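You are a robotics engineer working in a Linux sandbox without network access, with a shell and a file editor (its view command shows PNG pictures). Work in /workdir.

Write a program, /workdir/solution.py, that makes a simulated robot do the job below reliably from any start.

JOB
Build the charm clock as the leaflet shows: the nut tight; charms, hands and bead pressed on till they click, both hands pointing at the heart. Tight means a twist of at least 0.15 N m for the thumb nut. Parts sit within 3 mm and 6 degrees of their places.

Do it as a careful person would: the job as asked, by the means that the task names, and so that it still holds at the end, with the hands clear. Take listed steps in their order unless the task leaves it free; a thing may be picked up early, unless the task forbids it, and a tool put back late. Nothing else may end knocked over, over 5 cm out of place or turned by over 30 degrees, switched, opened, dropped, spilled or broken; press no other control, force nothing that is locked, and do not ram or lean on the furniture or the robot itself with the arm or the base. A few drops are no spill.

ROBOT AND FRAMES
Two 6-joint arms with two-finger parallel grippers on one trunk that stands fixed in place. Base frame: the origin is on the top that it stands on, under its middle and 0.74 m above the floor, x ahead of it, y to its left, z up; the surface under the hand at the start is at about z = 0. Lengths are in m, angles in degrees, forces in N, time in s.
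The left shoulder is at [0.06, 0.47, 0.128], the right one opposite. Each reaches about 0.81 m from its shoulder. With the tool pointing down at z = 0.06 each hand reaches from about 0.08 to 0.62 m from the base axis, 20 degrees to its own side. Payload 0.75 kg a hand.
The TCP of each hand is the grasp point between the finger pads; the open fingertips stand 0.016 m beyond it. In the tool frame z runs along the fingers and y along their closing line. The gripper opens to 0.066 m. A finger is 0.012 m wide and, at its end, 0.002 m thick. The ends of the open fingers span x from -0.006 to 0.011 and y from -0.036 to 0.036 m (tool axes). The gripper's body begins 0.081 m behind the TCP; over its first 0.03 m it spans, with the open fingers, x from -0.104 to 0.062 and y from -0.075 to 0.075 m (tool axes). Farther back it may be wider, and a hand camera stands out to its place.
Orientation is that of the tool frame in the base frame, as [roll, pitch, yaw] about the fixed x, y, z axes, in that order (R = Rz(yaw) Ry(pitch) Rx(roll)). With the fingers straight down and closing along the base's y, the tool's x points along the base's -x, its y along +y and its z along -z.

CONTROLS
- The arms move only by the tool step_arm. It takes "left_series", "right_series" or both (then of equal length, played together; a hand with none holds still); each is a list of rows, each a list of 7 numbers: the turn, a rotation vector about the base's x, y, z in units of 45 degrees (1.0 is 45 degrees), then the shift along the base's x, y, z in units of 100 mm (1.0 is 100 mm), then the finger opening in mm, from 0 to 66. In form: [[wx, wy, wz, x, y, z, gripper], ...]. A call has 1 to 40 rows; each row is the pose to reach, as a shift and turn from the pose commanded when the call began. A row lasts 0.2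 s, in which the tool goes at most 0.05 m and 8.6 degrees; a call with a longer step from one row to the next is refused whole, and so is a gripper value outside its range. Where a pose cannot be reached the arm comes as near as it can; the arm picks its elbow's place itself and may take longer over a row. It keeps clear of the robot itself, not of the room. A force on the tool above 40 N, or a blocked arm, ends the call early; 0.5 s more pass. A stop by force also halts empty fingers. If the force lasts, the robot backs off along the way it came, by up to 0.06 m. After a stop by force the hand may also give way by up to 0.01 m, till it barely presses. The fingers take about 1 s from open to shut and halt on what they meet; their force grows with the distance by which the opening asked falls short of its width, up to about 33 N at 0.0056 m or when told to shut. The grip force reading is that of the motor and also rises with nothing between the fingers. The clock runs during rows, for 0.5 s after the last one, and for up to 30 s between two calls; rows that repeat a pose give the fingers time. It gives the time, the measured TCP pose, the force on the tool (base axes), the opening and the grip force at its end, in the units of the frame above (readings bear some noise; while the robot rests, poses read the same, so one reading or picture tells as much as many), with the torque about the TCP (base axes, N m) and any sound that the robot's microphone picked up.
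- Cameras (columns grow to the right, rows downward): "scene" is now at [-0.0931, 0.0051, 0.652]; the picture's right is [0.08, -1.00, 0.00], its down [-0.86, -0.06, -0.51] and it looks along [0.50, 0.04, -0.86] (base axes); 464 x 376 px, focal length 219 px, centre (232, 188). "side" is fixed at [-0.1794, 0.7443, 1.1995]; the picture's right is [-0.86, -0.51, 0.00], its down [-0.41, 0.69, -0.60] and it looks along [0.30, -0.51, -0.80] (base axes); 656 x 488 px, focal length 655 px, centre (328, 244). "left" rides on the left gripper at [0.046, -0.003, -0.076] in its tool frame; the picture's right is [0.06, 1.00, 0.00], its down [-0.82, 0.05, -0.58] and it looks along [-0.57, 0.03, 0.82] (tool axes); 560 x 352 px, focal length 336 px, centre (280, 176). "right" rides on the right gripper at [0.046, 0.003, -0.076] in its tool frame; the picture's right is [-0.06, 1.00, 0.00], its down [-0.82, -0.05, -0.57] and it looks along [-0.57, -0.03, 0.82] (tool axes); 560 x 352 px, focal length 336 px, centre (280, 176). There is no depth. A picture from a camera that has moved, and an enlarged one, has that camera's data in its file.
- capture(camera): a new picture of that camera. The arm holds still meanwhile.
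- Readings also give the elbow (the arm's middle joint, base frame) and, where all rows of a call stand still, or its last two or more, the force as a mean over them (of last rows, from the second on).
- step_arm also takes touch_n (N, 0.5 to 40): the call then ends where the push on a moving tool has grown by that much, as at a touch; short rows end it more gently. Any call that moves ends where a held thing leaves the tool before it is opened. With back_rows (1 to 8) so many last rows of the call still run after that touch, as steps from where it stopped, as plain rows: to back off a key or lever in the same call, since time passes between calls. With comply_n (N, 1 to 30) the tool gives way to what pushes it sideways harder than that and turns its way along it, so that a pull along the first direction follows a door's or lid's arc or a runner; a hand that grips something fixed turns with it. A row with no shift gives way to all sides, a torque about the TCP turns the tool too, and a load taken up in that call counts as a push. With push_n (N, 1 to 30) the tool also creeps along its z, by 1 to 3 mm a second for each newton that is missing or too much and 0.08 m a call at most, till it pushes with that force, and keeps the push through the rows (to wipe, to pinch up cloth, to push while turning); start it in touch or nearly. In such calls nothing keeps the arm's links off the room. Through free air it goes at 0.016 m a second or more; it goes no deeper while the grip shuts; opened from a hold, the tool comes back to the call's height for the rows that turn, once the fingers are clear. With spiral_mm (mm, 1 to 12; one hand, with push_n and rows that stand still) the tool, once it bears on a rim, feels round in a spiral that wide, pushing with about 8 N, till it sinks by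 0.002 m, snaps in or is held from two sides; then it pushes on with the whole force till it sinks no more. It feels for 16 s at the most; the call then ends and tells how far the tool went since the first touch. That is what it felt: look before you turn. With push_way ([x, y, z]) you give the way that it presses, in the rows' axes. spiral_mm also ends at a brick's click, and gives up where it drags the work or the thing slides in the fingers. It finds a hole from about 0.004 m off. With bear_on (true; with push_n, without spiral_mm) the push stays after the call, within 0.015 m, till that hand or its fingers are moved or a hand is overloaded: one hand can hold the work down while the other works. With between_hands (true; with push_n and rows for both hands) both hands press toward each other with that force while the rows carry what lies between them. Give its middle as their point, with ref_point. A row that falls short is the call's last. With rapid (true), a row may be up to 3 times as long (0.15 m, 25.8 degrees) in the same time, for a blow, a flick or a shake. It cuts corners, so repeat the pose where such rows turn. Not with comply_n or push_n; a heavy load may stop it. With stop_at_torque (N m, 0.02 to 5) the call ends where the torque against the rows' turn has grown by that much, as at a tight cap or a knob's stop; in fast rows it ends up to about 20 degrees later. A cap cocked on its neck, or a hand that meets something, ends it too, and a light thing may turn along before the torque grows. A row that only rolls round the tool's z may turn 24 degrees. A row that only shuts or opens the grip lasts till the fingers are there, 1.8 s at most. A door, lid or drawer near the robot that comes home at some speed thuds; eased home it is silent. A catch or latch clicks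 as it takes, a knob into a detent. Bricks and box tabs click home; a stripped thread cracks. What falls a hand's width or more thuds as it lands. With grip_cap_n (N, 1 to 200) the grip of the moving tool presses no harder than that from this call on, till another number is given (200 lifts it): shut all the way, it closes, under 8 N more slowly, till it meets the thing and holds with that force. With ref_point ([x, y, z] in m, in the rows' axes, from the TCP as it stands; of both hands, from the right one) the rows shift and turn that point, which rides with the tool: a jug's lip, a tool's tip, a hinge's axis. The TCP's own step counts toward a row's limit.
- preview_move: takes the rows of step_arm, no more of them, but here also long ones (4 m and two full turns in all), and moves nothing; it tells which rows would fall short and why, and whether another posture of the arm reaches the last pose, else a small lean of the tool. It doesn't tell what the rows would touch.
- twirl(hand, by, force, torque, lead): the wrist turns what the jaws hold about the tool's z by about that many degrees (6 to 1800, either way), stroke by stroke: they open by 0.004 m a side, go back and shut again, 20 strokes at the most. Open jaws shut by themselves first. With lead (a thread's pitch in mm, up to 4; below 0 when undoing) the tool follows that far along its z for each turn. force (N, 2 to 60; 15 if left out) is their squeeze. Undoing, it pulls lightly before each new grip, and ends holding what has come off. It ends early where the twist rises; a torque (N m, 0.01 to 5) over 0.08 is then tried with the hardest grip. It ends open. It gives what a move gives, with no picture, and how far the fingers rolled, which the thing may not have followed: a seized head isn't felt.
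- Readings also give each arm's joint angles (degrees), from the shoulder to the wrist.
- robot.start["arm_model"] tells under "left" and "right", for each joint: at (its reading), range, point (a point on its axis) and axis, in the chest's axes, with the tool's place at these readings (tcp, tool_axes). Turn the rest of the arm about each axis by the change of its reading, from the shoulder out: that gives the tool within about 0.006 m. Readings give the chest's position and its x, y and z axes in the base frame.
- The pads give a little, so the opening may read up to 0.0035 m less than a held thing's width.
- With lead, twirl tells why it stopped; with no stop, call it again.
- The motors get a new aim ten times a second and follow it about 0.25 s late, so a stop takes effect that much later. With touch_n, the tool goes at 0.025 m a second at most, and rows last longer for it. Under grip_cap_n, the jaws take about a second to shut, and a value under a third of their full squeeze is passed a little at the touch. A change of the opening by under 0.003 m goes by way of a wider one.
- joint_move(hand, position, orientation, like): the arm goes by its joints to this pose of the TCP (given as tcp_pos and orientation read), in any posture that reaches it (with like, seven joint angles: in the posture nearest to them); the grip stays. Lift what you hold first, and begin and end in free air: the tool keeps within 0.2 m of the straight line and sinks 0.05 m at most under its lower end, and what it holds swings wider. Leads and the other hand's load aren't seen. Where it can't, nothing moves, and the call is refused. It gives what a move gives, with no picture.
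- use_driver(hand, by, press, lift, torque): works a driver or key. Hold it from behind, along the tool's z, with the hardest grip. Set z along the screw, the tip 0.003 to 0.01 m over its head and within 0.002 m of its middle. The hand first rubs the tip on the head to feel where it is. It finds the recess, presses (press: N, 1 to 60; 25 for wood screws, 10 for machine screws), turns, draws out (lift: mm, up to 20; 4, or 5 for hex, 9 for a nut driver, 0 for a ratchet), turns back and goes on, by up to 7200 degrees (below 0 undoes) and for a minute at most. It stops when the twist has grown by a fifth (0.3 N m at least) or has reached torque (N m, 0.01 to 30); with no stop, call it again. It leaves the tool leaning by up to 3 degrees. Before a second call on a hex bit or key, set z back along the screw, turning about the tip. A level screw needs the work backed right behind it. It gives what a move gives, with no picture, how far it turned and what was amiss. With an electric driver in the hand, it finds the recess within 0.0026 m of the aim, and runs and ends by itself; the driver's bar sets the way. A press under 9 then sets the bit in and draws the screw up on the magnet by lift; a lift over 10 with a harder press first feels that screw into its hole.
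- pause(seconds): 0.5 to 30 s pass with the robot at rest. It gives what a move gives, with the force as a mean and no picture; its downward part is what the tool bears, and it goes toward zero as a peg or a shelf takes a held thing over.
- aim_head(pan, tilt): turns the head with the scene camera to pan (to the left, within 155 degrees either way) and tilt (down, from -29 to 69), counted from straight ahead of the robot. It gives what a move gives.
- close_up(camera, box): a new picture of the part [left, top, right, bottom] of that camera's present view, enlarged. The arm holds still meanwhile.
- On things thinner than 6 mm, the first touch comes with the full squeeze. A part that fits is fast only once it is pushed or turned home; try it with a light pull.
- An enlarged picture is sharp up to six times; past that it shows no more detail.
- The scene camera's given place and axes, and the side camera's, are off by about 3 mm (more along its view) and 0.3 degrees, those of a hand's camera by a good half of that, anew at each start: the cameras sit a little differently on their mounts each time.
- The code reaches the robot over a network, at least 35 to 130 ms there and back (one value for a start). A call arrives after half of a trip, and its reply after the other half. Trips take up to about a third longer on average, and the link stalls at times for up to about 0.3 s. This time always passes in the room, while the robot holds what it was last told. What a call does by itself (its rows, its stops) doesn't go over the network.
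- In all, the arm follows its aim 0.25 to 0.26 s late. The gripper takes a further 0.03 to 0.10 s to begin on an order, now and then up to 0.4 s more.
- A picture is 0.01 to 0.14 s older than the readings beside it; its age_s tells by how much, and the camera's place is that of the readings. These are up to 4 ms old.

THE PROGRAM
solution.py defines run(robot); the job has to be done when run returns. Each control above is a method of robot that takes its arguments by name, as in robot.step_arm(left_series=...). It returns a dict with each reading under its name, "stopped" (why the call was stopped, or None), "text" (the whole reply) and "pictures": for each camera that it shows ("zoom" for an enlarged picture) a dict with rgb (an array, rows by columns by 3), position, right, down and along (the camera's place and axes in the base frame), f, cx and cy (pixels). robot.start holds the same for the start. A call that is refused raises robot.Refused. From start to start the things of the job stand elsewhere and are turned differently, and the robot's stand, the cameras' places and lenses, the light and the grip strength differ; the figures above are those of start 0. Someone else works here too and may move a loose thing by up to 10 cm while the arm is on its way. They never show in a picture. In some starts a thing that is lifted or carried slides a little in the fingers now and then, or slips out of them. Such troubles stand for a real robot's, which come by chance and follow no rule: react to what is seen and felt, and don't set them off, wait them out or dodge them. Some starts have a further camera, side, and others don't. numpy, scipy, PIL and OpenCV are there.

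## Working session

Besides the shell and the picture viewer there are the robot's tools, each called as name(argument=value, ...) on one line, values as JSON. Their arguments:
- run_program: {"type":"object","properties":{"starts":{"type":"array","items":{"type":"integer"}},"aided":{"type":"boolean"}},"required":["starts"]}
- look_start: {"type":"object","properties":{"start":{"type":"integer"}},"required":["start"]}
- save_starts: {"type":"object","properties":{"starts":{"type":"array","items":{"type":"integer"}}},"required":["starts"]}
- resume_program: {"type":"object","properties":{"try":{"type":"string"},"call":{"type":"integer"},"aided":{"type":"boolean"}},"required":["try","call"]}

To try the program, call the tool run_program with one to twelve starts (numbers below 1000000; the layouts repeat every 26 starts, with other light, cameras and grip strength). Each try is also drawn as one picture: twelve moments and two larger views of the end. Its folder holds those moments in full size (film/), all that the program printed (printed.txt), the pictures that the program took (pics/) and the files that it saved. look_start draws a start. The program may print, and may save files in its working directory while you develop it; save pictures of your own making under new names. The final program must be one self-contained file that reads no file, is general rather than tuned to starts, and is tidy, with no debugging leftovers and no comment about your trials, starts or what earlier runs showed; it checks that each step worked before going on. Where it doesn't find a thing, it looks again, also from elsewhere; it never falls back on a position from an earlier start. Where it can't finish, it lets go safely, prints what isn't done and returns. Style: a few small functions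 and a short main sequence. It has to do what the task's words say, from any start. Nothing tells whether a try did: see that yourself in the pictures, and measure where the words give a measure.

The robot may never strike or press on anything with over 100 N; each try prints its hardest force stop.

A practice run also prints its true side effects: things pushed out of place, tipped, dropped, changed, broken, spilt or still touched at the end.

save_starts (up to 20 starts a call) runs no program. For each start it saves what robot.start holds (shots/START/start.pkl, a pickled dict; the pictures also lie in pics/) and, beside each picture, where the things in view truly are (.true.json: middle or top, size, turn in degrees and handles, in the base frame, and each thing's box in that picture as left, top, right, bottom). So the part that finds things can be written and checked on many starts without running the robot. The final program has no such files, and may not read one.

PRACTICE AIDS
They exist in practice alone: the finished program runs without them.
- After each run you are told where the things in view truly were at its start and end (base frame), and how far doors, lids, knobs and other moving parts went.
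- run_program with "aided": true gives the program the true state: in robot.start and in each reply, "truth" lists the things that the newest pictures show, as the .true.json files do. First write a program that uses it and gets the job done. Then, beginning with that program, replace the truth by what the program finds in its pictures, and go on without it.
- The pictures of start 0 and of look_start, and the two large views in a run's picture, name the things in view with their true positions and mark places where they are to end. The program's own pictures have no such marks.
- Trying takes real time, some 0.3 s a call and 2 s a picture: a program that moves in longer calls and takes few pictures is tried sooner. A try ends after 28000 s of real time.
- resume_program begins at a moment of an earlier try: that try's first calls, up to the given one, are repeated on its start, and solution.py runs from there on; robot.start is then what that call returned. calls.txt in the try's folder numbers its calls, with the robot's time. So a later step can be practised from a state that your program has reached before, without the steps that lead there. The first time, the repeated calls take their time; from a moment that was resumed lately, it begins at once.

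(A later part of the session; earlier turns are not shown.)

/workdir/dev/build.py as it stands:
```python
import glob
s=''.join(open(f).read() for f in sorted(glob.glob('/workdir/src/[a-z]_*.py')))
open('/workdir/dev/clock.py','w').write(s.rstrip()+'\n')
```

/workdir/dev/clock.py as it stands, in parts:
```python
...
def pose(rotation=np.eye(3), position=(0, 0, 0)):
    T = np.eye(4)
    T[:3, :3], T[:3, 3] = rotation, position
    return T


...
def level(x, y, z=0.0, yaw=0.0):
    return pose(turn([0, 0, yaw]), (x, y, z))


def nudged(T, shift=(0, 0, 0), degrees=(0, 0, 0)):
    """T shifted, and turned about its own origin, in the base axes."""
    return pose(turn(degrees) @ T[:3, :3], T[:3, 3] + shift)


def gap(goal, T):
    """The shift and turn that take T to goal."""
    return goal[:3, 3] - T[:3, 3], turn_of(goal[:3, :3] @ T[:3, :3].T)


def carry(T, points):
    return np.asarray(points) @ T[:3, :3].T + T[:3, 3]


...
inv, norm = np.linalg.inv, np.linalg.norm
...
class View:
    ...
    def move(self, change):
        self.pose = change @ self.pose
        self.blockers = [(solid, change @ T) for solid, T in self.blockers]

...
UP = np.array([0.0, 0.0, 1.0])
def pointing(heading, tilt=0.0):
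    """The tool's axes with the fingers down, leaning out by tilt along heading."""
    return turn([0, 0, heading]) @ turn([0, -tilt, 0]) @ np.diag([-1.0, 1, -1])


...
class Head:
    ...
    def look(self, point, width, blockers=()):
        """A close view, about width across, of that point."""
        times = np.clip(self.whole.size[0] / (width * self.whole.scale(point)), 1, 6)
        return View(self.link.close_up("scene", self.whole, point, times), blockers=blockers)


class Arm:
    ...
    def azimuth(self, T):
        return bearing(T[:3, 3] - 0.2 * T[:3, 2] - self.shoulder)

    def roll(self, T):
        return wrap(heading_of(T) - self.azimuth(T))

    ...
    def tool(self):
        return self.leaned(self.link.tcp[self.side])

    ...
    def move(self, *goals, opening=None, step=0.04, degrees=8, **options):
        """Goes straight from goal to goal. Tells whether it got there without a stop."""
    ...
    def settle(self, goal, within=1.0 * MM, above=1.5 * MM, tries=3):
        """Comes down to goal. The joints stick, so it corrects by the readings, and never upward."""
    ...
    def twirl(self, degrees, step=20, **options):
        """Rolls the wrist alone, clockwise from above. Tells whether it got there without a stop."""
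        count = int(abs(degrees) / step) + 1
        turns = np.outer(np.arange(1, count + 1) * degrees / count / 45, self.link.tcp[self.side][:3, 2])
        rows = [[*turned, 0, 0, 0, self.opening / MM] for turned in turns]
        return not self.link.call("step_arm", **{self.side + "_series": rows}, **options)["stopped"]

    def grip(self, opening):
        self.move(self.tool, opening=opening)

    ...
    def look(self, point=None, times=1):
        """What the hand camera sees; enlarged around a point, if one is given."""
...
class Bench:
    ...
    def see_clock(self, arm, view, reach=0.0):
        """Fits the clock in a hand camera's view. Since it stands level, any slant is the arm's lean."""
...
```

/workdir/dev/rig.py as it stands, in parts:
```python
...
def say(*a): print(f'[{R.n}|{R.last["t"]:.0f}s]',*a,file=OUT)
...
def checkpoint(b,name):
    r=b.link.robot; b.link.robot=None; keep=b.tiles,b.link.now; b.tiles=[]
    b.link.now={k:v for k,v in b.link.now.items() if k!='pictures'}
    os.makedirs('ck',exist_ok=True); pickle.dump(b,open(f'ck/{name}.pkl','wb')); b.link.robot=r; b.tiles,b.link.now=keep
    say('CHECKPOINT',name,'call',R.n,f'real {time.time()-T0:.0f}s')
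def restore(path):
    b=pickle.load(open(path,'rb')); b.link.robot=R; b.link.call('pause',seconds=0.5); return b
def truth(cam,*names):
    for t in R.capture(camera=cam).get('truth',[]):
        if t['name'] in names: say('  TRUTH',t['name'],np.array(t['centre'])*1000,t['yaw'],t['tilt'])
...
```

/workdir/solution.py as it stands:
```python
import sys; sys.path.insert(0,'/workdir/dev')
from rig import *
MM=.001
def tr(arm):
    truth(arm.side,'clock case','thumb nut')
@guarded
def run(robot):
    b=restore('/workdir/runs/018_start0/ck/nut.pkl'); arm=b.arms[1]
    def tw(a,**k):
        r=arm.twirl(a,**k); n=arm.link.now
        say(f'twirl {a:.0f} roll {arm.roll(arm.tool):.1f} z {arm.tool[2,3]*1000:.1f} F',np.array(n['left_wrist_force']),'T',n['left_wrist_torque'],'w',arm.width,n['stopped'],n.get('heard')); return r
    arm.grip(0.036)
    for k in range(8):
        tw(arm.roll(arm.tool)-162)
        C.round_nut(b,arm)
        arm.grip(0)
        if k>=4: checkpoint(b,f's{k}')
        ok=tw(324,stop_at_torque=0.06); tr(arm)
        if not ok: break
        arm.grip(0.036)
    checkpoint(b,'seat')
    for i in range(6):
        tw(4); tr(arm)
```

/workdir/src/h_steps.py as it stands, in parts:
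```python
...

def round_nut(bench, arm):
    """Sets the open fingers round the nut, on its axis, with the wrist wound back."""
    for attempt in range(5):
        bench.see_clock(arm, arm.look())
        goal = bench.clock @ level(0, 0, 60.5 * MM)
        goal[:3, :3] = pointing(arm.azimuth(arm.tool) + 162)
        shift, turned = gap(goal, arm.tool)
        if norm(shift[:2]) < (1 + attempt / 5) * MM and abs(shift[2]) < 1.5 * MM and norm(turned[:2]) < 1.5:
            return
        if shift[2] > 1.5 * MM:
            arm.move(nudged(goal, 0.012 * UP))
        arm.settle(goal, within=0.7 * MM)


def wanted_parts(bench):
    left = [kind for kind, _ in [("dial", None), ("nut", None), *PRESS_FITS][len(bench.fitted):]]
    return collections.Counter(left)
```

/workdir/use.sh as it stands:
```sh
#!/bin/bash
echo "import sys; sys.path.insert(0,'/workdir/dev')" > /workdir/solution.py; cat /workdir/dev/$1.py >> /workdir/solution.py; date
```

```bash
cd /workdir; cut -c1-200 runs/019_start0/out.txt
```

```text
[2|95s]    l cmd[0.0 0.0 0.0]0° got[0.0 0.0 2.3] z91.1 F[-1.7  2.0 -1.6] Tz0.01 w36.1 
[3|98s] twirl -291 roll 161.4 z 88.1 F [ 3.9 -5.7 -0.9] T [0.01, 0.0, 0.0] w 0.0361 None None
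[4|98s]  clock [334.2   8.5   3.0] y0.1 t0.0 d [ 1.2 -0.6  0.2] lean [ 3.0 -0.5  0.0] share 1.00
[5|99s]    l cmd[  3.0  -0.1 -23.1]5° got[  3.1   0.6 -23.0] z65.1 F[ 3.4 -5.9 -0.5] Tz-0.03 w36.1 
[6|100s]    l cmd[-0.1 -0.7 -1.6]0° got[ 0.0 -0.1  0.1] z65.2 F[ 2.0 -3.4 -0.1] Tz0.03 w36.1 
[7|101s]    l cmd[-0.1 -0.6 -1.7]0° got[-0.1 -0.8  0.3] z65.5 F[ 3.0 -3.8  0.5] Tz0.00 w36.1 
[8|101s]  clock [334.5   8.6   2.3] y0.3 t0.0 d [ 0.2  0.1 -0.6] lean [ 2.7 -0.6  0.0] share 1.00
[9|102s]    l cmd[-0.0  0.1 -2.7]1° got[-0.2 -0.3  0.1] z65.6 F[ 1.8 -3.8  1.1] Tz0.00 w36.1 
[10|102s]    l cmd[ 0.2  0.4 -2.8]1° got[ 0.7  0.1 -0.8] z64.8 F[ 0.2  1.6 -1.6] Tz0.03 w36.1 
[11|103s]    l cmd[-0.5  0.3 -2.0]1° got[0.1 0.3 2.0] z66.8 F[-4.0  5.3 -0.6] Tz-0.01 w36.1 
[12|103s]  clock [334.4   8.8   2.5] y0.3 t0.0 d [-0.1  0.2  0.1] lean [ 2.7 -0.6  0.0] share 1.00
[13|104s]    l cmd[-0.8 -0.3 -4.0]0° got[-0.5 -1.2 -1.6] z65.4 F[-0.6  1.4  1.0] Tz0.00 w36.1 
[14|105s]    l cmd[-0.3  0.9 -2.4]0° got[-0.6 -0.4 -2.8] z62.6 F[-0.7  2.5  0.2] Tz0.00 w36.1 
[15|106s]    l cmd[0.3 1.3 0.0]0° got[-0.7  2.2 -3.3] z59.3 F[ 0.3 -1.8  1.3] Tz-0.02 w36.1 
[16|106s]  clock [334.4   8.8   2.3] y0.3 t0.0 d [ 0.1  0.1 -0.1] lean [ 2.8 -0.6  0.0] share 1.00
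[17|107s]    l cmd[ 1.1 -1.4 15.6]1° got[-0.5 -0.3  6.9] z66.1 F[-1.6  1.7 -1.0] Tz0.03 w36.1 
[18|108s]    l cmd[ 1.6 -1.1 -3.3]1° got[ 2.4 -1.5 -2.1] z64.0 F[ 2.9 -4.2  0.6] Tz0.00 w36.1 
[19|108s]    l cmd[-0.8  0.4 -1.2]0° got[ 0.0  0.8 -2.5] z61.5 F[ 4.2 -5.5  1.0] Tz-0.05 w36.1 
[20|109s]    l cmd[-0.8 -0.4  0.0]0° got[0.0 0.0 0.0] z61.5 F[ 1.6 -1.6 -1.1] Tz-0.01 w36.1 
[21|109s]  clock [334.6   8.7   2.5] y0.3 t0.0 d [ 0.2 -0.1  0.2] lean [ 2.7 -0.6  0.0] share 1.00
[22|110s]    l cmd[0.0 0.0 0.0]0° got[-1.6 -0.8  0.3] z62.2 F[ 0.0  0.6 -0.3] Tz0.00 w22.6 
[23|115s] twirl 324 roll -161.0 z 60.9 F [ 3.6 -2.5  2.0] T [0.13, 0.03, 0.03] w 0.0226 None None
[24|115s]   TRUTH clock case [338.0   7.0  37.0] 133.0 0
[24|115s]   TRUTH thumb nut [338.0   7.0  50.0] -167.0 0
[25|116s]    l cmd[0.0 0.0 0.0]0° got[-0.3 -0.2  0.1] z61.0 F[ 1.5 -2.7 -0.9] Tz-0.01 w35.4 
[26|120s] twirl -323 roll 161.3 z 57.8 F [ 4.2 -6.4  0.1] T [0.1, 0.05, 0.02] w 0.0354 None None
[27|120s]  clock [338.1  11.3   2.6] y10.8 t0.0 d [3.5 2.6 0.1] lean [ 2.8 -0.6  0.0] share 1.00
[27|120s]  clock [338.1  11.3   2.6] y10.8 t0.0 d [3.5 2.6 0.1] lean [ 2.8 -0.6  0.0] share 1.00
[28|121s]    l cmd[ 3.9  2.6 16.8]2° got[ 3.3  1.4 14.2] z72.5 F[ 1.1 -1.8 -1.6] Tz0.03 w35.4 
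[29|122s]    l cmd[ 0.6  1.2 -7.9]0° got[ 1.0  0.6 -5.9] z66.6 F[ 3.7 -7.0 -0.7] Tz0.02 w35.4 
[30|122s]    l cmd[-0.4  0.6 -3.5]0° got[-0.6  1.7 -3.3] z63.3 F[ 4.6 -6.1 -0.2] Tz-0.01 w35.4 
[31|123s]    l cmd[ 0.2 -1.1 -0.2]0° got[0.0 0.0 0.3] z63.6 F[ 2.2 -1.8 -0.9] Tz0.00 w35.4 
[32|123s]  clock [337.9  11.5   2.4] y10.8 t0.0 d [-0.2  0.2 -0.2] lean [ 2.7 -0.6  0.0] share 1.00
[33|124s]    l cmd[0.0 0.0 0.0]0° got[-0.2 -0.2 -0.0] z63.8 F[-0.2  1.3 -0.7] Tz0.00 w23.0 
[34|129s] twirl 324 roll -161.7 z 63.2 F [ 1.6 -0.9 -2.4] T [0.11, -0.02, -0.03] w 0.0231 None None
[35|129s]   TRUTH clock case [344.0  11.0  37.0] -88.0 0
[35|129s]   TRUTH thumb nut [344.0  11.0  50.0] -131.0 0
[36|130s]    l cmd[0.0 0.0 0.0]0° got[-1.4 -2.6  0.2] z63.4 F[ 4.4 -6.1 -0.3] Tz0.04 w35.9 
[37|134s] twirl -324 roll 160.9 z 64.4 F [ 3.1 -6.0 -0.3] T [0.08, 0.11, 0.0] w 0.0359 None None
[38|134s]  clock [343.0  13.8   2.7] y-0.3 t0.0 d [5.2 2.3 0.3] lean [ 2.8 -0.6  0.0] share 1.00
[38|134s]  clock [343.0  13.8   2.7] y-0.3 t0.0 d [5.2 2.3 0.3] lean [ 2.8 -0.6  0.0] share 1.00
[39|135s]    l cmd[ 2.5  1.0 -1.6]1° got[ 0.1 -0.3 -2.9] z62.0 F[ 4.0 -6.0 -1.1] Tz0.00 w35.9 
[40|135s]    l cmd[2.4 1.3 0.0]0° got[1.8 1.9 0.0] z62.0 F[ 3.4 -5.8  0.0] Tz0.02 w35.9 
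[41|136s]    l cmd[ 0.6 -0.6  0.0]0° got[0.2 0.2 0.1] z62.1 F[-0.1 -0.3 -2.0] Tz0.02 w35.9 
[42|136s]  clock [343.0  13.9   2.4] y-0.3 t0.0 d [-0.0  0.1 -0.3] lean [ 2.7 -0.6  0.0] share 1.00
[43|137s]    l cmd[ 0.2 -1.2  0.0]0° got[ 0.4 -1.0  0.5] z63.0 F[ 0.0  1.5 -2.2] Tz0.02 w35.9 
[44|137s]  clock [343.2  14.0   2.4] y-0.3 t0.0 d [ 0.1  0.2 -0.0] lean [ 2.7 -0.6  0.0] share 1.00
[45|138s]    l cmd[0.0 0.0 0.0]0° got[-0.2 -0.3  1.5] z65.0 F[-0.6  0.4 -0.4] Tz0.02 w21.2 
[46|143s] twirl 324 roll -161.2 z 64.1 F [ 4.7 -6.4 -1.9] T [0.06, -0.02, 0.0] w 0.0213 None None
[47|143s]   TRUTH clock case [345.0  10.0  37.0] 93.0 0
[47|143s]   TRUTH thumb nut [345.0  10.0  49.0] -104.0 0
[48|144s]    l cmd[0.0 0.0 0.0]0° got[-0.8  0.8 -1.8] z62.3 F[ 0.8 -2.2 -0.7] Tz0.02 w36.3 
[49|148s] twirl -323 roll 161.1 z 62.2 F [ 3.6 -5.2 -0.7] T [0.02, 0.05, 0.03] w 0.0363 None None
[50|148s]  clock [345.6  14.3   2.7] y1.2 t0.0 d [2.5 0.3 0.3] lean [ 2.7 -0.6  0.0] share 0.98
[51|149s]    l cmd[-0.2  1.0  0.0]1° got[-1.0  0.0  0.3] z62.8 F[ 3.3 -4.7 -0.7] Tz-0.04 w36.3 
[52|149s]    l cmd[0.8 1.0 0.0]0° got[-0.1  0.1 -0.4] z62.4 F[ 3.4 -6.2 -1.2] Tz0.00 w36.3 
[53|150s]    l cmd[0.9 0.9 0.0]0° got[-0.4  0.8  0.2] z62.6 F[ 4.1 -6.3 -1.2] Tz-0.01 w36.3 
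[54|150s]  clock [345.7  14.2   2.3] y1.1 t0.0 d [ 0.1 -0.1 -0.4] lean [ 2.7 -0.6  0.0] share 1.00
[55|151s]    l cmd[ 1.3 -0.3  0.0]0° got[0.3 0.0 0.0] z62.7 F[ 0.2 -0.2 -1.6] Tz-0.01 w36.3 
[56|152s]    l cmd[ 0.9 -0.3  0.0]0° got[1.8 0.4 5.3] z68.0 F[-2.0  2.0 -0.8] Tz-0.04 w36.3 
[57|152s]    l cmd[-0.9 -0.7 -3.7]0° got[0.7 0.4 0.2] z68.2 F[-1.8  2.4 -0.3] Tz0.00 w36.3 
[58|152s]  clock [345.3  14.4   2.3] y1.1 t0.0 d [-0.5  0.3 -0.0] lean [ 2.7 -0.6  0.0] share 0.98
[59|154s]    l cmd[-1.8 -1.5 -3.9]0° got[-0.3 -1.1 -0.9] z67.3 F[-3.3  3.7  0.7] Tz0.01 w36.3 
[60|154s]    l cmd[-1.4 -0.4 -4.5]0° got[-2.8 -1.7 -4.3] z63.0 F[-3.6  5.5 -2.2] Tz0.01 w36.3 
[61|155s]    l cmd[ 1.4  1.3 -0.2]0° got[ 0.1 -0.1  0.0] z63.0 F[-1.4  1.6  0.9] Tz-0.01 w36.3 
[62|155s]  clock [345.9  14.4   2.3] y1.1 t0.0 d [ 0.6 -0.0  0.0] lean [ 2.7 -0.6  0.0] share 0.99
[63|156s]    l cmd[0.0 0.0 0.0]0° got[ 0.7 -1.3 -0.3] z62.9 F[ 1.9 -1.5  3.5] Tz0.01 w21.5 
[64|160s] twirl 324 roll -161.1 z 61.4 F [ 2.1 -2.2  1.5] T [0.07, -0.05, 0.02] w 0.0215 None None
[65|160s]   TRUTH clock case [345.0   9.0  37.0] 94.0 0
[65|160s]   TRUTH thumb nut [345.0   9.0  48.0] -60.0 0
[66|161s]    l cmd[0.0 0.0 0.0]0° got[-0.6  0.8 -1.3] z60.1 F[ 2.4 -3.1  1.2] Tz-0.02 w36.1 
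[67|165s] twirl -323 roll 161.0 z 57.8 F [ 3.2 -7.2  4.2] T [-0.06, -0.07, -0.09] w 0.0359 None None
[68|165s]  clock [346.2  13.9   2.5] y2.3 t0.0 d [ 0.3 -0.6  0.2] lean [ 2.8 -0.6  0.0] share 1.00
[69|166s]    l cmd[ 5.9  6.3 16.9]1° got[ 9.8 11.6  6.5] z64.6 F[ 1.4 -3.6 -1.7] Tz-0.01 w35.9 
[70|167s]    l cmd[-3.9 -5.3 -1.6]2° got[-1.9 -3.8  0.5] z65.1 F[ 4.1 -5.8  0.0] Tz0.03 w35.9 
[71|168s]    l cmd[-2.0 -1.5 -2.1]0° got[-1.4 -0.5 -0.5] z64.6 F[ 3.1 -4.1  0.5] Tz-0.02 w35.9 
[72|168s]    l cmd[-0.6 -1.0 -1.6]0° got[-0.3 -0.9  0.3] z64.9 F[ 2.1 -3.5  0.4] Tz-0.03 w35.9 
[73|168s]  clock [346.0  14.3   2.5] y2.3 t0.0 d [-0.2  0.5 -0.0] lean [ 2.7 -0.6  0.0] share 0.97
[74|169s]    l cmd[-0.7 -0.4 -2.1]1° got[-2.1 -2.0 -0.2] z64.9 F[ 0.5 -0.4 -0.6] Tz0.00 w35.9 
[75|170s]    l cmd[ 1.4  1.6 -1.9]1° got[1.5 1.2 0.0] z64.9 F[ 0.1  1.5 -0.4] Tz-0.01 w35.9 
[76|171s]    l cmd[-0.1  0.4 -1.9]0° got[-0.5 -0.5  0.0] z64.9 F[ 0.9 -1.6  0.6] Tz-0.04 w35.9 
[77|171s]  clock [345.8  14.2   2.4] y2.3 t0.0 d [-0.2 -0.2 -0.0] lean [ 2.7 -0.6  0.0] share 0.98
[78|172s]    l cmd[ 0.2  0.3 -2.3]0° got[ 0.9 -0.6 -0.5] z64.8 F[ 1.5 -2.4  1.2] Tz-0.01 w35.9 
[79|172s]    l cmd[-0.7  0.9 -1.9]0° got[-0.2  0.2 -0.9] z63.9 F[ 1.1 -1.8  1.5] Tz-0.01 w35.9 
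[80|173s]    l cmd[-0.5  0.7 -1.0]0° got[-0.8  0.9 -0.2] z63.7 F[-2.0  2.3  0.7] Tz-0.01 w35.9 
[81|173s]  clock [345.9  14.2   2.4] y2.3 t0.0 d [ 0.1  0.0 -0.1] lean [ 2.7 -0.6  0.0] share 0.98
[82|174s]    l cmd[0.0 0.0 0.0]0° got[-0.4  0.0 -0.5] z63.4 F[-3.0  4.3  1.6] Tz0.03 w21.1 
[82|174s] CHECKPOINT s4 call 82 real 255s
[83|178s] twirl 324 roll -161.6 z 62.0 F [-0.3  1.8  8.1] T [0.23, 0.07, 0.01] w 0.0211 None None
[84|178s]   TRUTH clock case [344.0  11.0  37.0] 91.0 0
[84|178s]   TRUTH thumb nut [344.0  11.0  48.0] -15.0 0
[85|179s]    l cmd[0.0 0.0 0.0]0° got[ 1.0 -1.4 -0.2] z61.8 F[ 0.1 -0.2  0.2] Tz-0.01 w36.1 
[86|183s] twirl -324 roll 161.1 z 57.6 F [ 2.8 -2.3  3.6] T [0.07, 0.12, -0.01] w 0.0361 None None
[87|183s]  clock [344.5  14.2   1.8] y0.7 t0.0 d [-1.4  0.0 -0.6] lean [ 3.0 -1.0  0.0] share 0.81
[88|184s]    l cmd[-3.2 -3.3 16.4]1° got[-7.3 -4.3  7.4] z65.3 F[ 1.1 -1.1 -1.7] Tz0.02 w36.1 
[89|185s]    l cmd[ 4.1  1.0 -3.0]1° got[ 3.0 -0.4  0.3] z65.6 F[ 3.4 -5.3 -0.2] Tz0.01 w36.1 
[90|186s]    l cmd[ 1.1  1.4 -3.3]0° got[ 2.2  1.2 -3.5] z62.1 F[ 2.8 -5.2 -0.3] Tz-0.01 w36.1 
[91|186s]    l cmd[-1.1  0.2  0.0]0° got[-0.4  1.2 -0.7] z61.4 F[ 4.1 -6.0 -0.3] Tz0.01 w36.1 
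[92|186s]  clock [343.8  13.7   2.4] y0.0 t0.0 d [-0.7 -0.5  0.5] lean [ 2.7 -0.6  0.0] share 0.99
[93|187s]    l cmd[-1.6 -2.0  0.0]0° got[-0.7 -0.8 -0.1] z61.5 F[ 1.4 -3.5 -1.2] Tz-0.01 w36.1 
[94|188s]    l cmd[-0.9 -1.2  0.0]0° got[ 0.7 -2.1  0.2] z61.7 F[ 4.0 -5.2  0.8] Tz0.02 w36.1 
[95|189s]    l cmd[-1.6  0.9  0.0]0° got[-2.2 -0.1 -0.9] z60.8 F[ 1.9 -3.7 -0.4] Tz0.00 w36.1 
[96|189s]  clock [343.8  13.7   2.5] y0.0 t0.0 d [-0.0 -0.0  0.1] lean [ 2.7 -0.7  0.0] share 1.00
[97|190s]    l cmd[ 0.6  0.5 13.8]0° got[-0.6  0.5  9.5] z70.7 F[ 0.7 -1.2 -1.7] Tz0.00 w36.1 
[98|190s]    l cmd[ 1.3  0.0 -6.2]1° got[ 0.9 -1.4 -2.7] z68.0 F[ 4.0 -5.6 -0.4] Tz-0.01 w36.1 
[99|191s]    l cmd[ 0.4  1.4 -3.5]1° got[-0.5  0.4 -0.7] z67.3 F[ 0.6 -0.5 -0.3] Tz-0.01 w36.1 
[100|192s]    l cmd[ 0.9  1.0 -4.3]0° got[ 1.0  0.4 -1.6] z65.7 F[ 2.4 -3.6  0.9] Tz-0.04 w36.1 
[101|192s]  clock [343.9  13.6   2.6] y0.0 t0.0 d [ 0.1 -0.1  0.1] lean [ 2.7 -0.6  0.0] share 0.99
[102|193s]    l cmd[-0.2 -0.0 -3.3]0° got[ 0.3  0.3 -1.5] z64.9 F[-0.2  0.3 -0.4] Tz0.00 w36.1 
[103|194s]    l cmd[-0.5 -0.3 -1.8]0° got[-0.2  0.2 -1.3] z63.6 F[ 0.0  0.7 -0.5] Tz0.02 w36.1 
[104|194s]  clock [343.8  13.8   2.5] y0.0 t0.0 d [-0.1  0.2 -0.2] lean [ 2.7 -0.6  0.0] share 1.00
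[105|195s]    l cmd[0.0 0.0 0.0]0° got[-0.2 -0.6 -0.3] z63.6 F[-1.8  0.1  0.0] Tz0.02 w21.3 
[105|195s] CHECKPOINT s5 call 105 real 287s
[106|201s] twirl 324 roll -160.5 z 62.8 F [ 1.9 -0.8  5.1] T [0.25, 0.04, 0.02] w 0.0213 None None
[107|201s]   TRUTH clock case [345.0  13.0  37.0] 89.0 0
[107|201s]   TRUTH thumb nut [345.0  13.0  47.0] 30.0 0
[108|202s]    l cmd[0.0 0.0 0.0]0° got[-1.0 -0.5 -0.2] z62.6 F[ 0.8  0.7 -0.2] Tz-0.01 w36.1 
[109|206s] twirl -323 roll 161.2 z 58.0 F [ 3.7 -5.6  2.0] T [0.06, 0.05, -0.05] w 0.0361 None None
[110|206s]  clock [345.6  15.6   2.5] y-0.9 t0.0 d [1.9 1.8 0.1] lean [ 2.6 -1.1  0.0] share 0.66
[111|207s]    l cmd[ 4.8  2.5 16.8]1° got[5.3 5.3 9.1] z67.4 F[ 0.6 -1.6 -2.4] Tz0.03 w36.1 
[112|208s]    l cmd[-0.5 -2.7 -4.4]1° got[ 2.4 -2.0  0.3] z67.7 F[ 4.4 -4.7  0.5] Tz-0.03 w36.1 
[113|209s]    l cmd[-2.9 -0.7 -4.7]1° got[-1.4 -0.4 -4.6] z63.1 F[ 3.2 -5.3  0.3] Tz0.00 w36.1 
[114|209s]    l cmd[-1.5 -0.3 -0.1]0° got[-1.6 -1.2  0.1] z63.2 F[ 1.9 -3.2 -1.2] Tz0.00 w36.1 
[115|209s]  clock [345.4  17.2   2.5] y-1.8 t0.0 d [-0.3  1.6  0.0] lean [ 2.7 -0.6  0.0] share 1.00
[116|210s]    l cmd[-0.3  1.7 -0.4]1° got[-1.0  0.3 -1.8] z61.6 F[ 3.6 -6.6  0.4] Tz0.02 w36.1 
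[117|211s]    l cmd[0.8 1.5 0.0]1° got[-0.8  1.2  0.9] z62.5 F[ 3.4 -5.9 -0.2] Tz0.01 w36.1 
[118|212s]    l cmd[1.6 0.3 0.0]0° got[0.0 0.0 0.1] z62.6 F[ 3.7 -3.3  0.7] Tz0.01 w36.1 
[119|212s]  clock [345.3  16.9   2.5] y-1.7 t0.0 d [-0.1 -0.2 -0.0] lean [ 2.7 -0.6  0.0] share 1.00
[120|213s]    l cmd[ 1.4 -0.4  0.0]0° got[ 1.0 -1.8  5.8] z68.7 F[-1.5  2.8 -0.8] Tz0.00 w36.1 
[121|214s]    l cmd[ 0.4  1.4 -4.2]0° got[ 1.0  0.2 -0.4] z68.3 F[ 2.1 -2.5  1.1] Tz0.00 w36.1 
[122|214s]    l cmd[-0.6  1.2 -3.8]1° got[-0.1  0.5 -0.3] z68.0 F[-0.6  2.3 -0.5] Tz0.01 w36.1 
[123|214s]  clock [345.4  17.3   2.4] y-1.8 t0.0 d [ 0.1  0.4 -0.1] lean [ 2.7 -0.6  0.0] share 1.00
[124|215s]    l cmd[-0.7  0.7 -3.8]0° got[-1.1  0.7 -5.4] z62.7 F[ 0.8 -1.7  0.9] Tz0.02 w36.1 
[125|215s]  clock [345.3  17.1   2.4] y-1.7 t0.0 d [-0.1 -0.3 -0.0] lean [ 2.7 -0.6  0.0] share 1.00
[126|216s]    l cmd[0.0 0.0 0.0]0° got[-0.6 -0.7 -0.5] z62.6 F[-1.2  0.7  2.0] Tz-0.01 w21.9 
[126|216s] CHECKPOINT s6 call 126 real 325s
[127|223s] twirl 324 roll -161.5 z 61.5 F [-2.1  3.9  3.5] T [0.18, 0.02, 0.04] w 0.0211 None None
[128|223s]   TRUTH clock case [344.0  15.0  37.0] 86.0 0
[128|223s]   TRUTH thumb nut [344.0  15.0  46.0] 75.0 0
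[129|224s]    l cmd[0.0 0.0 0.0]0° got[ 1.3 -0.9 -0.2] z61.3 F[0.0 0.7 1.1] Tz0.00 w36.1 
[130|228s] twirl -324 roll 161.1 z 57.7 F [ 1.2 -3.3  0.3] T [-0.09, -0.04, 0.06] w 0.0357 None None
[131|228s]  clock [344.6  19.4   2.5] y-4.1 t0.0 d [-0.7  2.3  0.1] lean [ 2.8 -0.6  0.0] share 1.00
[132|229s]    l cmd[ 2.0  3.1 16.8]1° got[3.5 5.8 5.7] z63.9 F[ 1.0 -2.2 -1.7] Tz0.01 w36.4 
[133|230s]    l cmd[-1.5 -2.7 -0.9]1° got[ 1.5 -1.6  1.9] z65.8 F[ 3.8 -5.4  0.1] Tz0.00 w36.4 
[134|230s]    l cmd[-3.0 -1.1 -2.8]1° got[-2.4 -1.3 -0.5] z65.3 F[ 3.3 -4.9 -0.4] Tz0.00 w36.4 
[135|231s]    l cmd[-0.6  0.2 -2.3]0° got[-1.4 -0.9  0.1] z65.4 F[ 2.4 -2.5  1.2] Tz0.00 w36.4 
[136|231s]  clock [344.3  19.6   2.4] y-4.1 t0.0 d [-0.3  0.2 -0.1] lean [ 2.7 -0.6  0.0] share 1.00
[137|232s]    l cmd[ 0.7  0.9 -2.6]0° got[-1.8  0.3 -2.2] z63.4 F[ 2.6 -3.6  0.1] Tz-0.01 w36.4 
[138|233s]    l cmd[ 2.5  0.6 -0.5]0° got[ 1.6  1.3 -0.3] z63.1 F[ 1.8 -1.7 -0.9] Tz0.00 w36.4 
[139|234s]    l cmd[ 0.9 -0.7 -0.2]0° got[ 1.4 -0.6  1.5] z64.6 F[-1.0  3.3 -0.7] Tz-0.01 w36.4 
[140|234s]  clock [344.3  19.6   2.5] y-4.1 t0.0 d [0.0 0.0 0.0] lean [ 2.7 -0.6  0.0] share 1.00
[141|235s]    l cmd[-0.7 -0.8 -2.2]0° got[ 0.8 -0.6  0.1] z65.3 F[-1.2  2.1  0.3] Tz0.01 w36.4 
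[142|235s]    l cmd[-1.5 -0.2 -2.3]0° got[-0.1 -0.8  0.0] z65.3 F[ 0.7 -0.3  0.6] Tz-0.02 w36.4 
[143|236s]    l cmd[-1.4  0.6 -2.3]1° got[-1.3  0.5 -1.4] z63.9 F[-2.8  3.1  0.8] Tz-0.01 w36.4 
[144|236s]  clock [344.2  19.5   2.3] y-4.1 t0.0 d [-0.1 -0.0 -0.2] lean [ 2.7 -0.6  0.0] share 1.00
[145|237s]    l cmd[0.0 0.0 0.0]0° got[-0.9 -1.2 -0.4] z63.9 F[ 1.2 -1.3  3.9] Tz-0.04 w21.3 
[145|237s] CHECKPOINT s7 call 145 real 377s
[146|244s] twirl 324 roll -161.4 z 62.9 F [ 0.9 -1.9  2.9] T [0.2, -0.07, 0.0] w 0.0213 None None
[147|244s]   TRUTH clock case [343.0  16.0  37.0] 86.0 0
[147|244s]   TRUTH thumb nut [343.0  16.0  45.0] 120.0 0
[148|245s]    l cmd[0.0 0.0 0.0]0° got[ 0.6  0.1 -2.5] z60.4 F[ 1.1 -2.0 -0.2] Tz0.00 w36.5 
[148|245s] CHECKPOINT seat call 148 real 398s
[149|246s] twirl 4 roll -165.8 z 60.5 F [ 0.1 -0.3 -0.1] T [0.1, 0.0, 0.01] w 0.0365 None None
[150|246s]   TRUTH clock case [343.0  16.0  37.0] 86.0 0
[150|246s]   TRUTH thumb nut [343.0  16.0  45.0] 120.0 0
[151|246s] twirl 4 roll -169.8 z 60.1 F [ 1.8 -3.2  1.6] T [0.09, 0.08, -0.01] w 0.0365 None None
[152|246s]   TRUTH clock case [343.0  16.0  37.0] 86.0 0
[152|246s]   TRUTH thumb nut [343.0  16.0  45.0] 120.0 0
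[153|247s] twirl 4 roll -173.5 z 60.8 F [-0.1 -0.4  0.5] T [0.09, 0.07, -0.02] w 0.0365 None None
[154|247s]   TRUTH clock case [343.0  16.0  37.0] 86.0 0
[154|247s]   TRUTH thumb nut [343.0  16.0  45.0] 120.0 0
[155|248s] twirl 4 roll -173.5 z 60.8 F [ 0.9 -1.7  0.8] T [0.1, 0.09, -0.01] w 0.0365 None None
[156|248s]   TRUTH clock case [343.0  16.0  37.0] 86.0 0
[156|248s]   TRUTH thumb nut [343.0  16.0  45.0] 120.0 0
[157|249s] twirl 4 roll -173.7 z 60.7 F [-0.2 -0.5 -0.7] T [0.0, 0.01, 0.02] w 0.0365 None None
[158|249s]   TRUTH clock case [343.0  16.0  37.0] 86.0 0
[158|249s]   TRUTH thumb nut [343.0  16.0  45.0] 120.0 0
[159|249s] twirl 4 roll -173.7 z 60.8 F [-0.3  0.5 -0.1] T [0.01, 0.0, 0.0] w 0.0365 None None
[160|249s]   TRUTH clock case [343.0  16.0  37.0] 86.0 0
[160|249s]   TRUTH thumb nut [343.0  16.0  45.0] 120.0 0
[160|249s] END real 410s
```

```bash
cd /workdir; wc -l runs/019_start0/calls.txt; head -3 runs/019_start0/calls.txt | cut -c1-200; tail -18 runs/019_start0/calls.txt | cut -c1-200
```

```text
263 runs/019_start0/calls.txt
1 1.4 s step_arm
2 4.2 s step_arm
3 4.2 s capture
246 236.2 s step_arm
247 236.2 s capture
248 237.3 s step_arm
249 243.8 s step_arm
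250 243.8 s capture
251 244.7 s step_arm
252 245.5 s step_arm
253 245.5 s capture
254 246.3 s step_arm
255 246.3 s capture
256 247.1 s step_arm
257 247.1 s capture
258 247.8 s step_arm
259 247.9 s capture
260 248.7 s step_arm
261 248.7 s capture
262 249.4 s step_arm
263 249.5 s capture
```

```bash
cd /workdir; python3 - <<'E'
p='src/h_steps.py'; s=open(p).read()
a=s.index('def round_nut'); b=s.index('def wanted_parts')
s=s[:a]+'''def round_nut(bench, arm):
    """Sets the open fingers round the nut, on its axis, with the wrist wound back."""
    arm.twirl(arm.roll(arm.tool) - 162)
    for attempt in range(6):
        bench.see_clock(arm, arm.look())
        goal = pose(pointing(arm.azimuth(arm.tool) + 162), carry(bench.clock, 60.5 * MM * UP)) @ level(-MM, 0)
        shift, turned = gap(goal, arm.tool)
        if norm(shift[:2]) < (1.8 + attempt / 5) * MM and abs(shift[2]) < 2 * MM and norm(turned[:2]) < 1.5:
            return
        if shift[2] > 2 * MM:
            arm.move(nudged(arm.tool, 0.018 * UP))
        arm.settle(goal, within=1.5 * MM, above=2 * MM)


def bear_down(arm, force):
    """Presses down with about that force. Tells by how much the command was lowered."""
    for steps in range(1, 6):
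        arm.move(nudged(arm.tool, -2.5 * MM * UP))
        if arm.push > force:
            break
    return steps * 2.5 * MM


'''+s[b:]
open(p,'w').write(s)
E
python3 dev/build.py
cat > dev/t2.py <<'E'
from rig import *
MM=.001
def tr(arm):
    truth(arm.side,'clock case','thumb nut')
@guarded
def run(robot):
    b=restore('/workdir/runs/019_start0/ck/s7.pkl'); arm=b.arms[1]
    def tw(a,**k):
        r=arm.twirl(a,**k); n=arm.link.now
        say(f'twirl {a:.0f} roll {arm.roll(arm.tool):.1f} z {arm.tool[2,3]*1000:.1f} F',np.array(n['left_wrist_force']),'T',n['left_wrist_torque'],'w',arm.width,n['stopped'],n.get('heard')); return r
    for k in range(2):
        arm.move(C.nudged(arm.tool,(0,0,0.005))); arm.grip(0.032)
        C.round_nut(b,arm)
        arm.grip(0)
        d=C.bear_down(arm,8)
        checkpoint(b,f's{k}')
        ok=tw(324,stop_at_torque=0.08); tr(arm)
        if not ok: break
    checkpoint(b,'seat')
    for i in range(16):
        tw(4); tr(arm)
E
./use.sh t2
```

```text
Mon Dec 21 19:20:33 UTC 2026
```

resume_program(try="019_start0", call=250, aided=true)

```text
start 0: the program ran to its end; ended at 282 s after 50 calls; force stops 0; side effects: ck nut is still touched; picture: runs/020_start0/film.png
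truly, at the start (base frame, m): clock case middle [0.332, 0.007, 0.037], turned -88.0 degrees; clock dial middle [0.426, 0.399, 0.008], turned 109.0 degrees; thumb nut middle [0.11, 0.134, 0.005], turned 129.0 degrees; flower charm middle [0.274, -0.132, 0.006], turned -31.0 degrees; star charm middle [0.235, -0.249, 0.006], turned 113.0 degrees; flower charm middle [0.163, -0.308, 0.006], turned -154.0 degrees; heart charm middle [0.281, -0.312, 0.006], turned -57.0 degrees; flower charm middle [0.284, -0.19, 0.006], turned -45.0 degrees; flower charm middle [0.288, -0.255, 0.006], turned -20.0 degrees; star charm middle [0.364, -0.326, 0.006], turned 6.0 degrees; flower charm middle [0.29, -0.405, 0.006], turned 88.0 degrees; flower charm middle [0.344, -0.188, 0.006], turned -57.0 degrees; star charm middle [0.449, -0.269, 0.006], turned -176.0 degrees; flower charm middle [0.461, -0.342, 0.006], turned -176.0 degrees; flower charm middle [0.525, -0.309, 0.006], turned 111.0 degrees; hour hand middle [0.168, 0.091, 0.005], turned 10.0 degrees
truly, at the end (base frame, m): clock case middle [0.347, 0.022, 0.037], turned 25.0 degrees; clock dial middle [0.348, 0.023, 0.032], turned 26.0 degrees; thumb nut middle [0.347, 0.022, 0.044], turned -113.0 degrees; flower charm middle [0.274, -0.132, 0.006], turned -31.0 degrees; star charm middle [0.235, -0.249, 0.006], turned 113.0 degrees; flower charm middle [0.163, -0.308, 0.006], turned -154.0 degrees; heart charm middle [0.281, -0.312, 0.006], turned -57.0 degrees; flower charm middle [0.284, -0.19, 0.006], turned -45.0 degrees; flower charm middle [0.288, -0.255, 0.006], turned -20.0 degrees; star charm middle [0.364, -0.326, 0.006], turned 6.0 degrees; flower charm middle [0.29, -0.405, 0.006], turned 88.0 degrees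; flower charm middle [0.344, -0.188, 0.006], turned -57.0 degrees; star charm middle [0.449, -0.269, 0.006], turned -176.0 degrees; flower charm middle [0.461, -0.342, 0.006], turned -176.0 degrees; flower charm middle [0.525, -0.309, 0.006], turned 111.0 degrees; hour hand middle [0.168, 0.091, 0.005], turned 10.0 degrees
```

```bash
cd /workdir; cut -c1-200 runs/020_start0/out.txt
```

```text
[2|252s]    l cmd[0.0 0.0 5.0]0° got[0.0 0.0 0.0] z63.3 F[-2.6  3.9 -1.7] Tz0.02 w21.3 
[3|253s]    l cmd[0.0 0.0 0.0]0° got[ 0.0 -0.1  0.2] z63.5 F[-1.7  2.7 -0.9] Tz-0.02 w32.3 
[5|257s]  clock [345.0  21.2   2.5] y2.9 t0.0 d [0.8 1.7 0.2] lean [ 2.8 -0.6  0.0] share 1.00
[5|257s]  clock [345.0  21.2   2.5] y2.9 t0.0 d [0.8 1.7 0.2] lean [ 2.8 -0.6  0.0] share 1.00
[6|259s]    l cmd[ 0.0  0.0 18.0]0° got[ 0.1  1.9 12.6] z71.1 F[ 0.2 -0.4 -2.4] Tz-0.01 w32.3 
[7|259s]    l cmd[ 2.7  1.5 -6.1]3° got[ 3.1 -0.6 -2.3] z68.8 F[ 3.0 -5.3  0.3] Tz-0.01 w32.3 
[8|260s]    l cmd[-0.4  2.1 -3.8]0° got[-0.6  1.2 -3.7] z65.1 F[ 4.0 -5.8 -0.9] Tz-0.03 w32.3 
[9|261s]    l cmd[ 0.2  0.9 -2.1]0° got[-0.4  1.6 -2.1] z63.0 F[ 3.2 -5.6 -0.3] Tz0.00 w32.3 
[10|261s]  clock [344.6  21.2   2.4] y2.9 t0.0 d [-0.4 -0.0 -0.1] lean [ 2.7 -0.6  0.0] share 1.00
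[11|262s]    l cmd[0.0 0.0 0.0]0° got[-0.6 -0.0  0.0] z63.2 F[-1.1 -0.2  0.0] Tz-0.03 w21.9 
[12|263s]    l cmd[ 0.0  0.0 -2.5]0° got[0.0 0.1 0.0] z63.2 F[ 2.4 -3.7  1.6] Tz-0.03 w21.7 
[13|264s]    l cmd[ 0.0  0.0 -2.5]0° got[ 0.0 -0.1  0.0] z63.2 F[ 0.1 -1.3  0.2] Tz-0.07 w21.6 
[14|264s]    l cmd[ 0.0  0.0 -2.5]0° got[ 0.0  0.0 -0.1] z63.1 F[ 0.8 -2.7  4.5] Tz0.00 w21.6 
[15|265s]    l cmd[ 0.0  0.0 -2.5]0° got[0.0 0.0 0.0] z63.1 F[-0.6  1.2  5.8] Tz-0.02 w21.6 
[16|266s]    l cmd[ 0.0  0.0 -2.5]0° got[ 0.1  0.0 -0.1] z63.0 F[-1.6  2.8  9.5] Tz-0.03 w21.6 
[16|266s] CHECKPOINT s0 call 16 real 272s
[17|269s] twirl 324 roll -23.2 z 62.4 F [-2.6  4.7 -0.6] T [-0.1, -0.17, -0.09] w 0.0216 stopped in row 11 (left hand): the torque grew by the amount asked; the commanded pose is now the measured one 
[18|269s]   TRUTH clock case [342.0  22.0  37.0] 62.0 0
[18|269s]   TRUTH thumb nut [342.0  22.0  45.0] -57.0 0
[18|269s] CHECKPOINT seat call 18 real 280s
[19|270s] twirl 4 roll -25.7 z 62.4 F [-2.2  2.4  1.0] T [-0.04, -0.18, 0.12] w 0.0216 None None
[20|270s]   TRUTH clock case [342.0  22.0  37.0] 62.0 0
[20|270s]   TRUTH thumb nut [342.0  22.0  45.0] -59.0 0
[21|271s] twirl 4 roll -29.5 z 62.4 F [-2.6  3.2 -0.5] T [-0.04, -0.22, 0.15] w 0.0216 None None
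[22|271s]   TRUTH clock case [342.0  22.0  37.0] 62.0 0
[22|271s]   TRUTH thumb nut [342.0  22.0  45.0] -63.0 0
[23|272s] twirl 4 roll -33.7 z 62.7 F [-4.2  4.8  0.2] T [-0.1, -0.18, 0.09] w 0.0216 None None
[24|272s]   TRUTH clock case [343.0  22.0  37.0] 59.0 0
[24|272s]   TRUTH thumb nut [343.0  22.0  45.0] -67.0 0
[25|272s] twirl 4 roll -37.1 z 62.7 F [-1.8  3.7  0.3] T [-0.02, -0.2, 0.23] w 0.0216 None None
[26|272s]   TRUTH clock case [344.0  22.0  37.0] 57.0 0
[26|272s]   TRUTH thumb nut [344.0  22.0  45.0] -69.0 0
[27|273s] twirl 4 roll -41.1 z 62.7 F [ 0.0 -0.4  1.1] T [0.12, -0.06, 0.25] w 0.0217 None None
[28|273s]   TRUTH clock case [344.0  22.0  37.0] 56.0 0
[28|273s]   TRUTH thumb nut [344.0  22.0  45.0] -73.0 0
[29|274s] twirl 4 roll -44.8 z 62.6 F [-0.5  1.5  0.2] T [0.05, 0.06, 0.24] w 0.0217 None None
[30|274s]   TRUTH clock case [345.0  22.0  37.0] 55.0 0
[30|274s]   TRUTH thumb nut [345.0  22.0  44.0] -76.0 0
[31|275s] twirl 4 roll -50.0 z 62.7 F [-1.7  4.7  0.0] T [-0.16, -0.12, 0.12] w 0.0217 None None
[32|275s]   TRUTH clock case [345.0  23.0  37.0] 51.0 0
[32|275s]   TRUTH thumb nut [345.0  23.0  45.0] -81.0 0
[33|276s] twirl 4 roll -52.6 z 62.7 F [ 1.2 -2.0  3.0] T [0.1, -0.03, 0.39] w 0.0217 None None
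[34|276s]   TRUTH clock case [345.0  23.0  37.0] 49.0 0
[34|276s]   TRUTH thumb nut [345.0  23.0  44.0] -83.0 0
[35|276s] twirl 4 roll -55.9 z 62.6 F [0.8 0.0 4.0] T [0.08, 0.01, 0.4] w 0.0215 None None
[36|276s]   TRUTH clock case [345.0  23.0  37.0] 49.0 0
[36|276s]   TRUTH thumb nut [345.0  23.0  44.0] -86.0 0
[37|277s] twirl 4 roll -62.1 z 62.7 F [-1.2  2.8  0.3] T [-0.16, -0.17, 0.1] w 0.0215 None None
[38|277s]   TRUTH clock case [346.0  23.0  37.0] 43.0 0
[38|277s]   TRUTH thumb nut [346.0  23.0  44.0] -92.0 0
[39|278s] twirl 4 roll -65.8 z 62.8 F [-0.1  2.7  0.0] T [0.06, -0.04, 0.15] w 0.0215 None None
[40|278s]   TRUTH clock case [346.0  23.0  37.0] 40.0 0
[40|278s]   TRUTH thumb nut [346.0  23.0  44.0] -96.0 0
[41|279s] twirl 4 roll -69.0 z 62.7 F [ 0.8 -2.2  4.0] T [0.24, 0.03, 0.31] w 0.0215 None None
[42|279s]   TRUTH clock case [347.0  23.0  37.0] 37.0 0
[42|279s]   TRUTH thumb nut [347.0  23.0  44.0] -99.0 0
[43|280s] twirl 4 roll -73.1 z 62.7 F [ 0.5 -1.7  3.1] T [0.18, -0.03, 0.3] w 0.0215 None None
[44|280s]   TRUTH clock case [347.0  22.0  37.0] 34.0 0
[44|280s]   TRUTH thumb nut [347.0  22.0  44.0] -103.0 0
[45|280s] twirl 4 roll -77.6 z 62.8 F [-1.9  2.6  0.3] T [-0.06, -0.07, 0.18] w 0.0216 None None
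[46|280s]   TRUTH clock case [347.0  22.0  37.0] 30.0 0
[46|280s]   TRUTH thumb nut [347.0  22.0  44.0] -107.0 0
[47|281s] twirl 4 roll -81.7 z 62.8 F [-1.4  1.8  0.5] T [-0.07, -0.08, 0.17] w 0.0216 None None
[48|281s]   TRUTH clock case [347.0  22.0  37.0] 27.0 0
[48|281s]   TRUTH thumb nut [347.0  22.0  44.0] -110.0 0
[49|282s] twirl 4 roll -84.6 z 62.7 F [ 0.6 -0.7  0.9] T [0.11, -0.06, 0.31] w 0.0216 None None
[50|282s]   TRUTH clock case [347.0  22.0  37.0] 25.0 0
[50|282s]   TRUTH thumb nut [347.0  22.0  44.0] -113.0 0
[50|282s] END real 325s
```

```bash
cd /workdir; cat > dev/t2.py <<'E'
from rig import *
MM=.001
def tr(arm):
    truth(arm.side,'clock case','thumb nut')
@guarded
def run(robot):
    b=restore('/workdir/runs/020_start0/ck/s0.pkl'); arm=b.arms[1]
    def tw(a,**k):
        r=arm.twirl(a,**k); n=arm.link.now
        say(f'twirl {a:.0f} roll {arm.roll(arm.tool):.1f} z {arm.tool[2,3]*1000:.1f} F',np.array(n['left_wrist_force']),'T',n['left_wrist_torque'],'w',arm.width,n['stopped'],n.get('heard')); return r
    tr(arm)
    arm.move(C.nudged(arm.tool,(0,0,-0.004)))
    tw(60); tr(arm); tw(60); tr(arm)
    for i in range(20):
        tw(8); tr(arm)
        if i==9: arm.move(C.nudged(arm.tool,(0,0,-0.004)))
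E
./use.sh t2
```

```text
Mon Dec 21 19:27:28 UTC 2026
```

resume_program(try="020_start0", call=266, aided=true)

```text
start 0: the program ran to its end; ended at 287 s after 48 calls; force stops 0; side effects: ck nut is still touched; picture: runs/021_start0/film.png
truly, at the start (base frame, m): clock case middle [0.332, 0.007, 0.037], turned -88.0 degrees; clock dial middle [0.426, 0.399, 0.008], turned 109.0 degrees; thumb nut middle [0.11, 0.134, 0.005], turned 129.0 degrees; flower charm middle [0.274, -0.132, 0.006], turned -31.0 degrees; star charm middle [0.235, -0.249, 0.006], turned 113.0 degrees; flower charm middle [0.163, -0.308, 0.006], turned -154.0 degrees; heart charm middle [0.281, -0.312, 0.006], turned -57.0 degrees; flower charm middle [0.284, -0.19, 0.006], turned -45.0 degrees; flower charm middle [0.288, -0.255, 0.006], turned -20.0 degrees; star charm middle [0.364, -0.326, 0.006], turned 6.0 degrees; flower charm middle [0.29, -0.405, 0.006], turned 88.0 degrees; flower charm middle [0.344, -0.188, 0.006], turned -57.0 degrees; star charm middle [0.449, -0.269, 0.006], turned -176.0 degrees; flower charm middle [0.461, -0.342, 0.006], turned -176.0 degrees; flower charm middle [0.525, -0.309, 0.006], turned 111.0 degrees; hour hand middle [0.168, 0.091, 0.005], turned 10.0 degrees
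truly, at the end (base frame, m): clock case middle [0.343, 0.019, 0.037], turned 63.0 degrees; clock dial middle [0.344, 0.02, 0.032], turned 64.0 degrees; thumb nut middle [0.343, 0.019, 0.044], turned -75.0 degrees; flower charm middle [0.274, -0.132, 0.006], turned -31.0 degrees; star charm middle [0.235, -0.249, 0.006], turned 113.0 degrees; flower charm middle [0.163, -0.308, 0.006], turned -154.0 degrees; heart charm middle [0.281, -0.312, 0.006], turned -57.0 degrees; flower charm middle [0.284, -0.19, 0.006], turned -45.0 degrees; flower charm middle [0.288, -0.255, 0.006], turned -20.0 degrees; star charm middle [0.364, -0.326, 0.006], turned 6.0 degrees; flower charm middle [0.29, -0.405, 0.006], turned 88.0 degrees; flower charm middle [0.344, -0.188, 0.006], turned -57.0 degrees; star charm middle [0.449, -0.269, 0.006], turned -176.0 degrees; flower charm middle [0.461, -0.342, 0.006], turned -176.0 degrees; flower charm middle [0.525, -0.309, 0.006], turned 111.0 degrees; hour hand middle [0.168, 0.091, 0.005], turned 10.0 degrees
```

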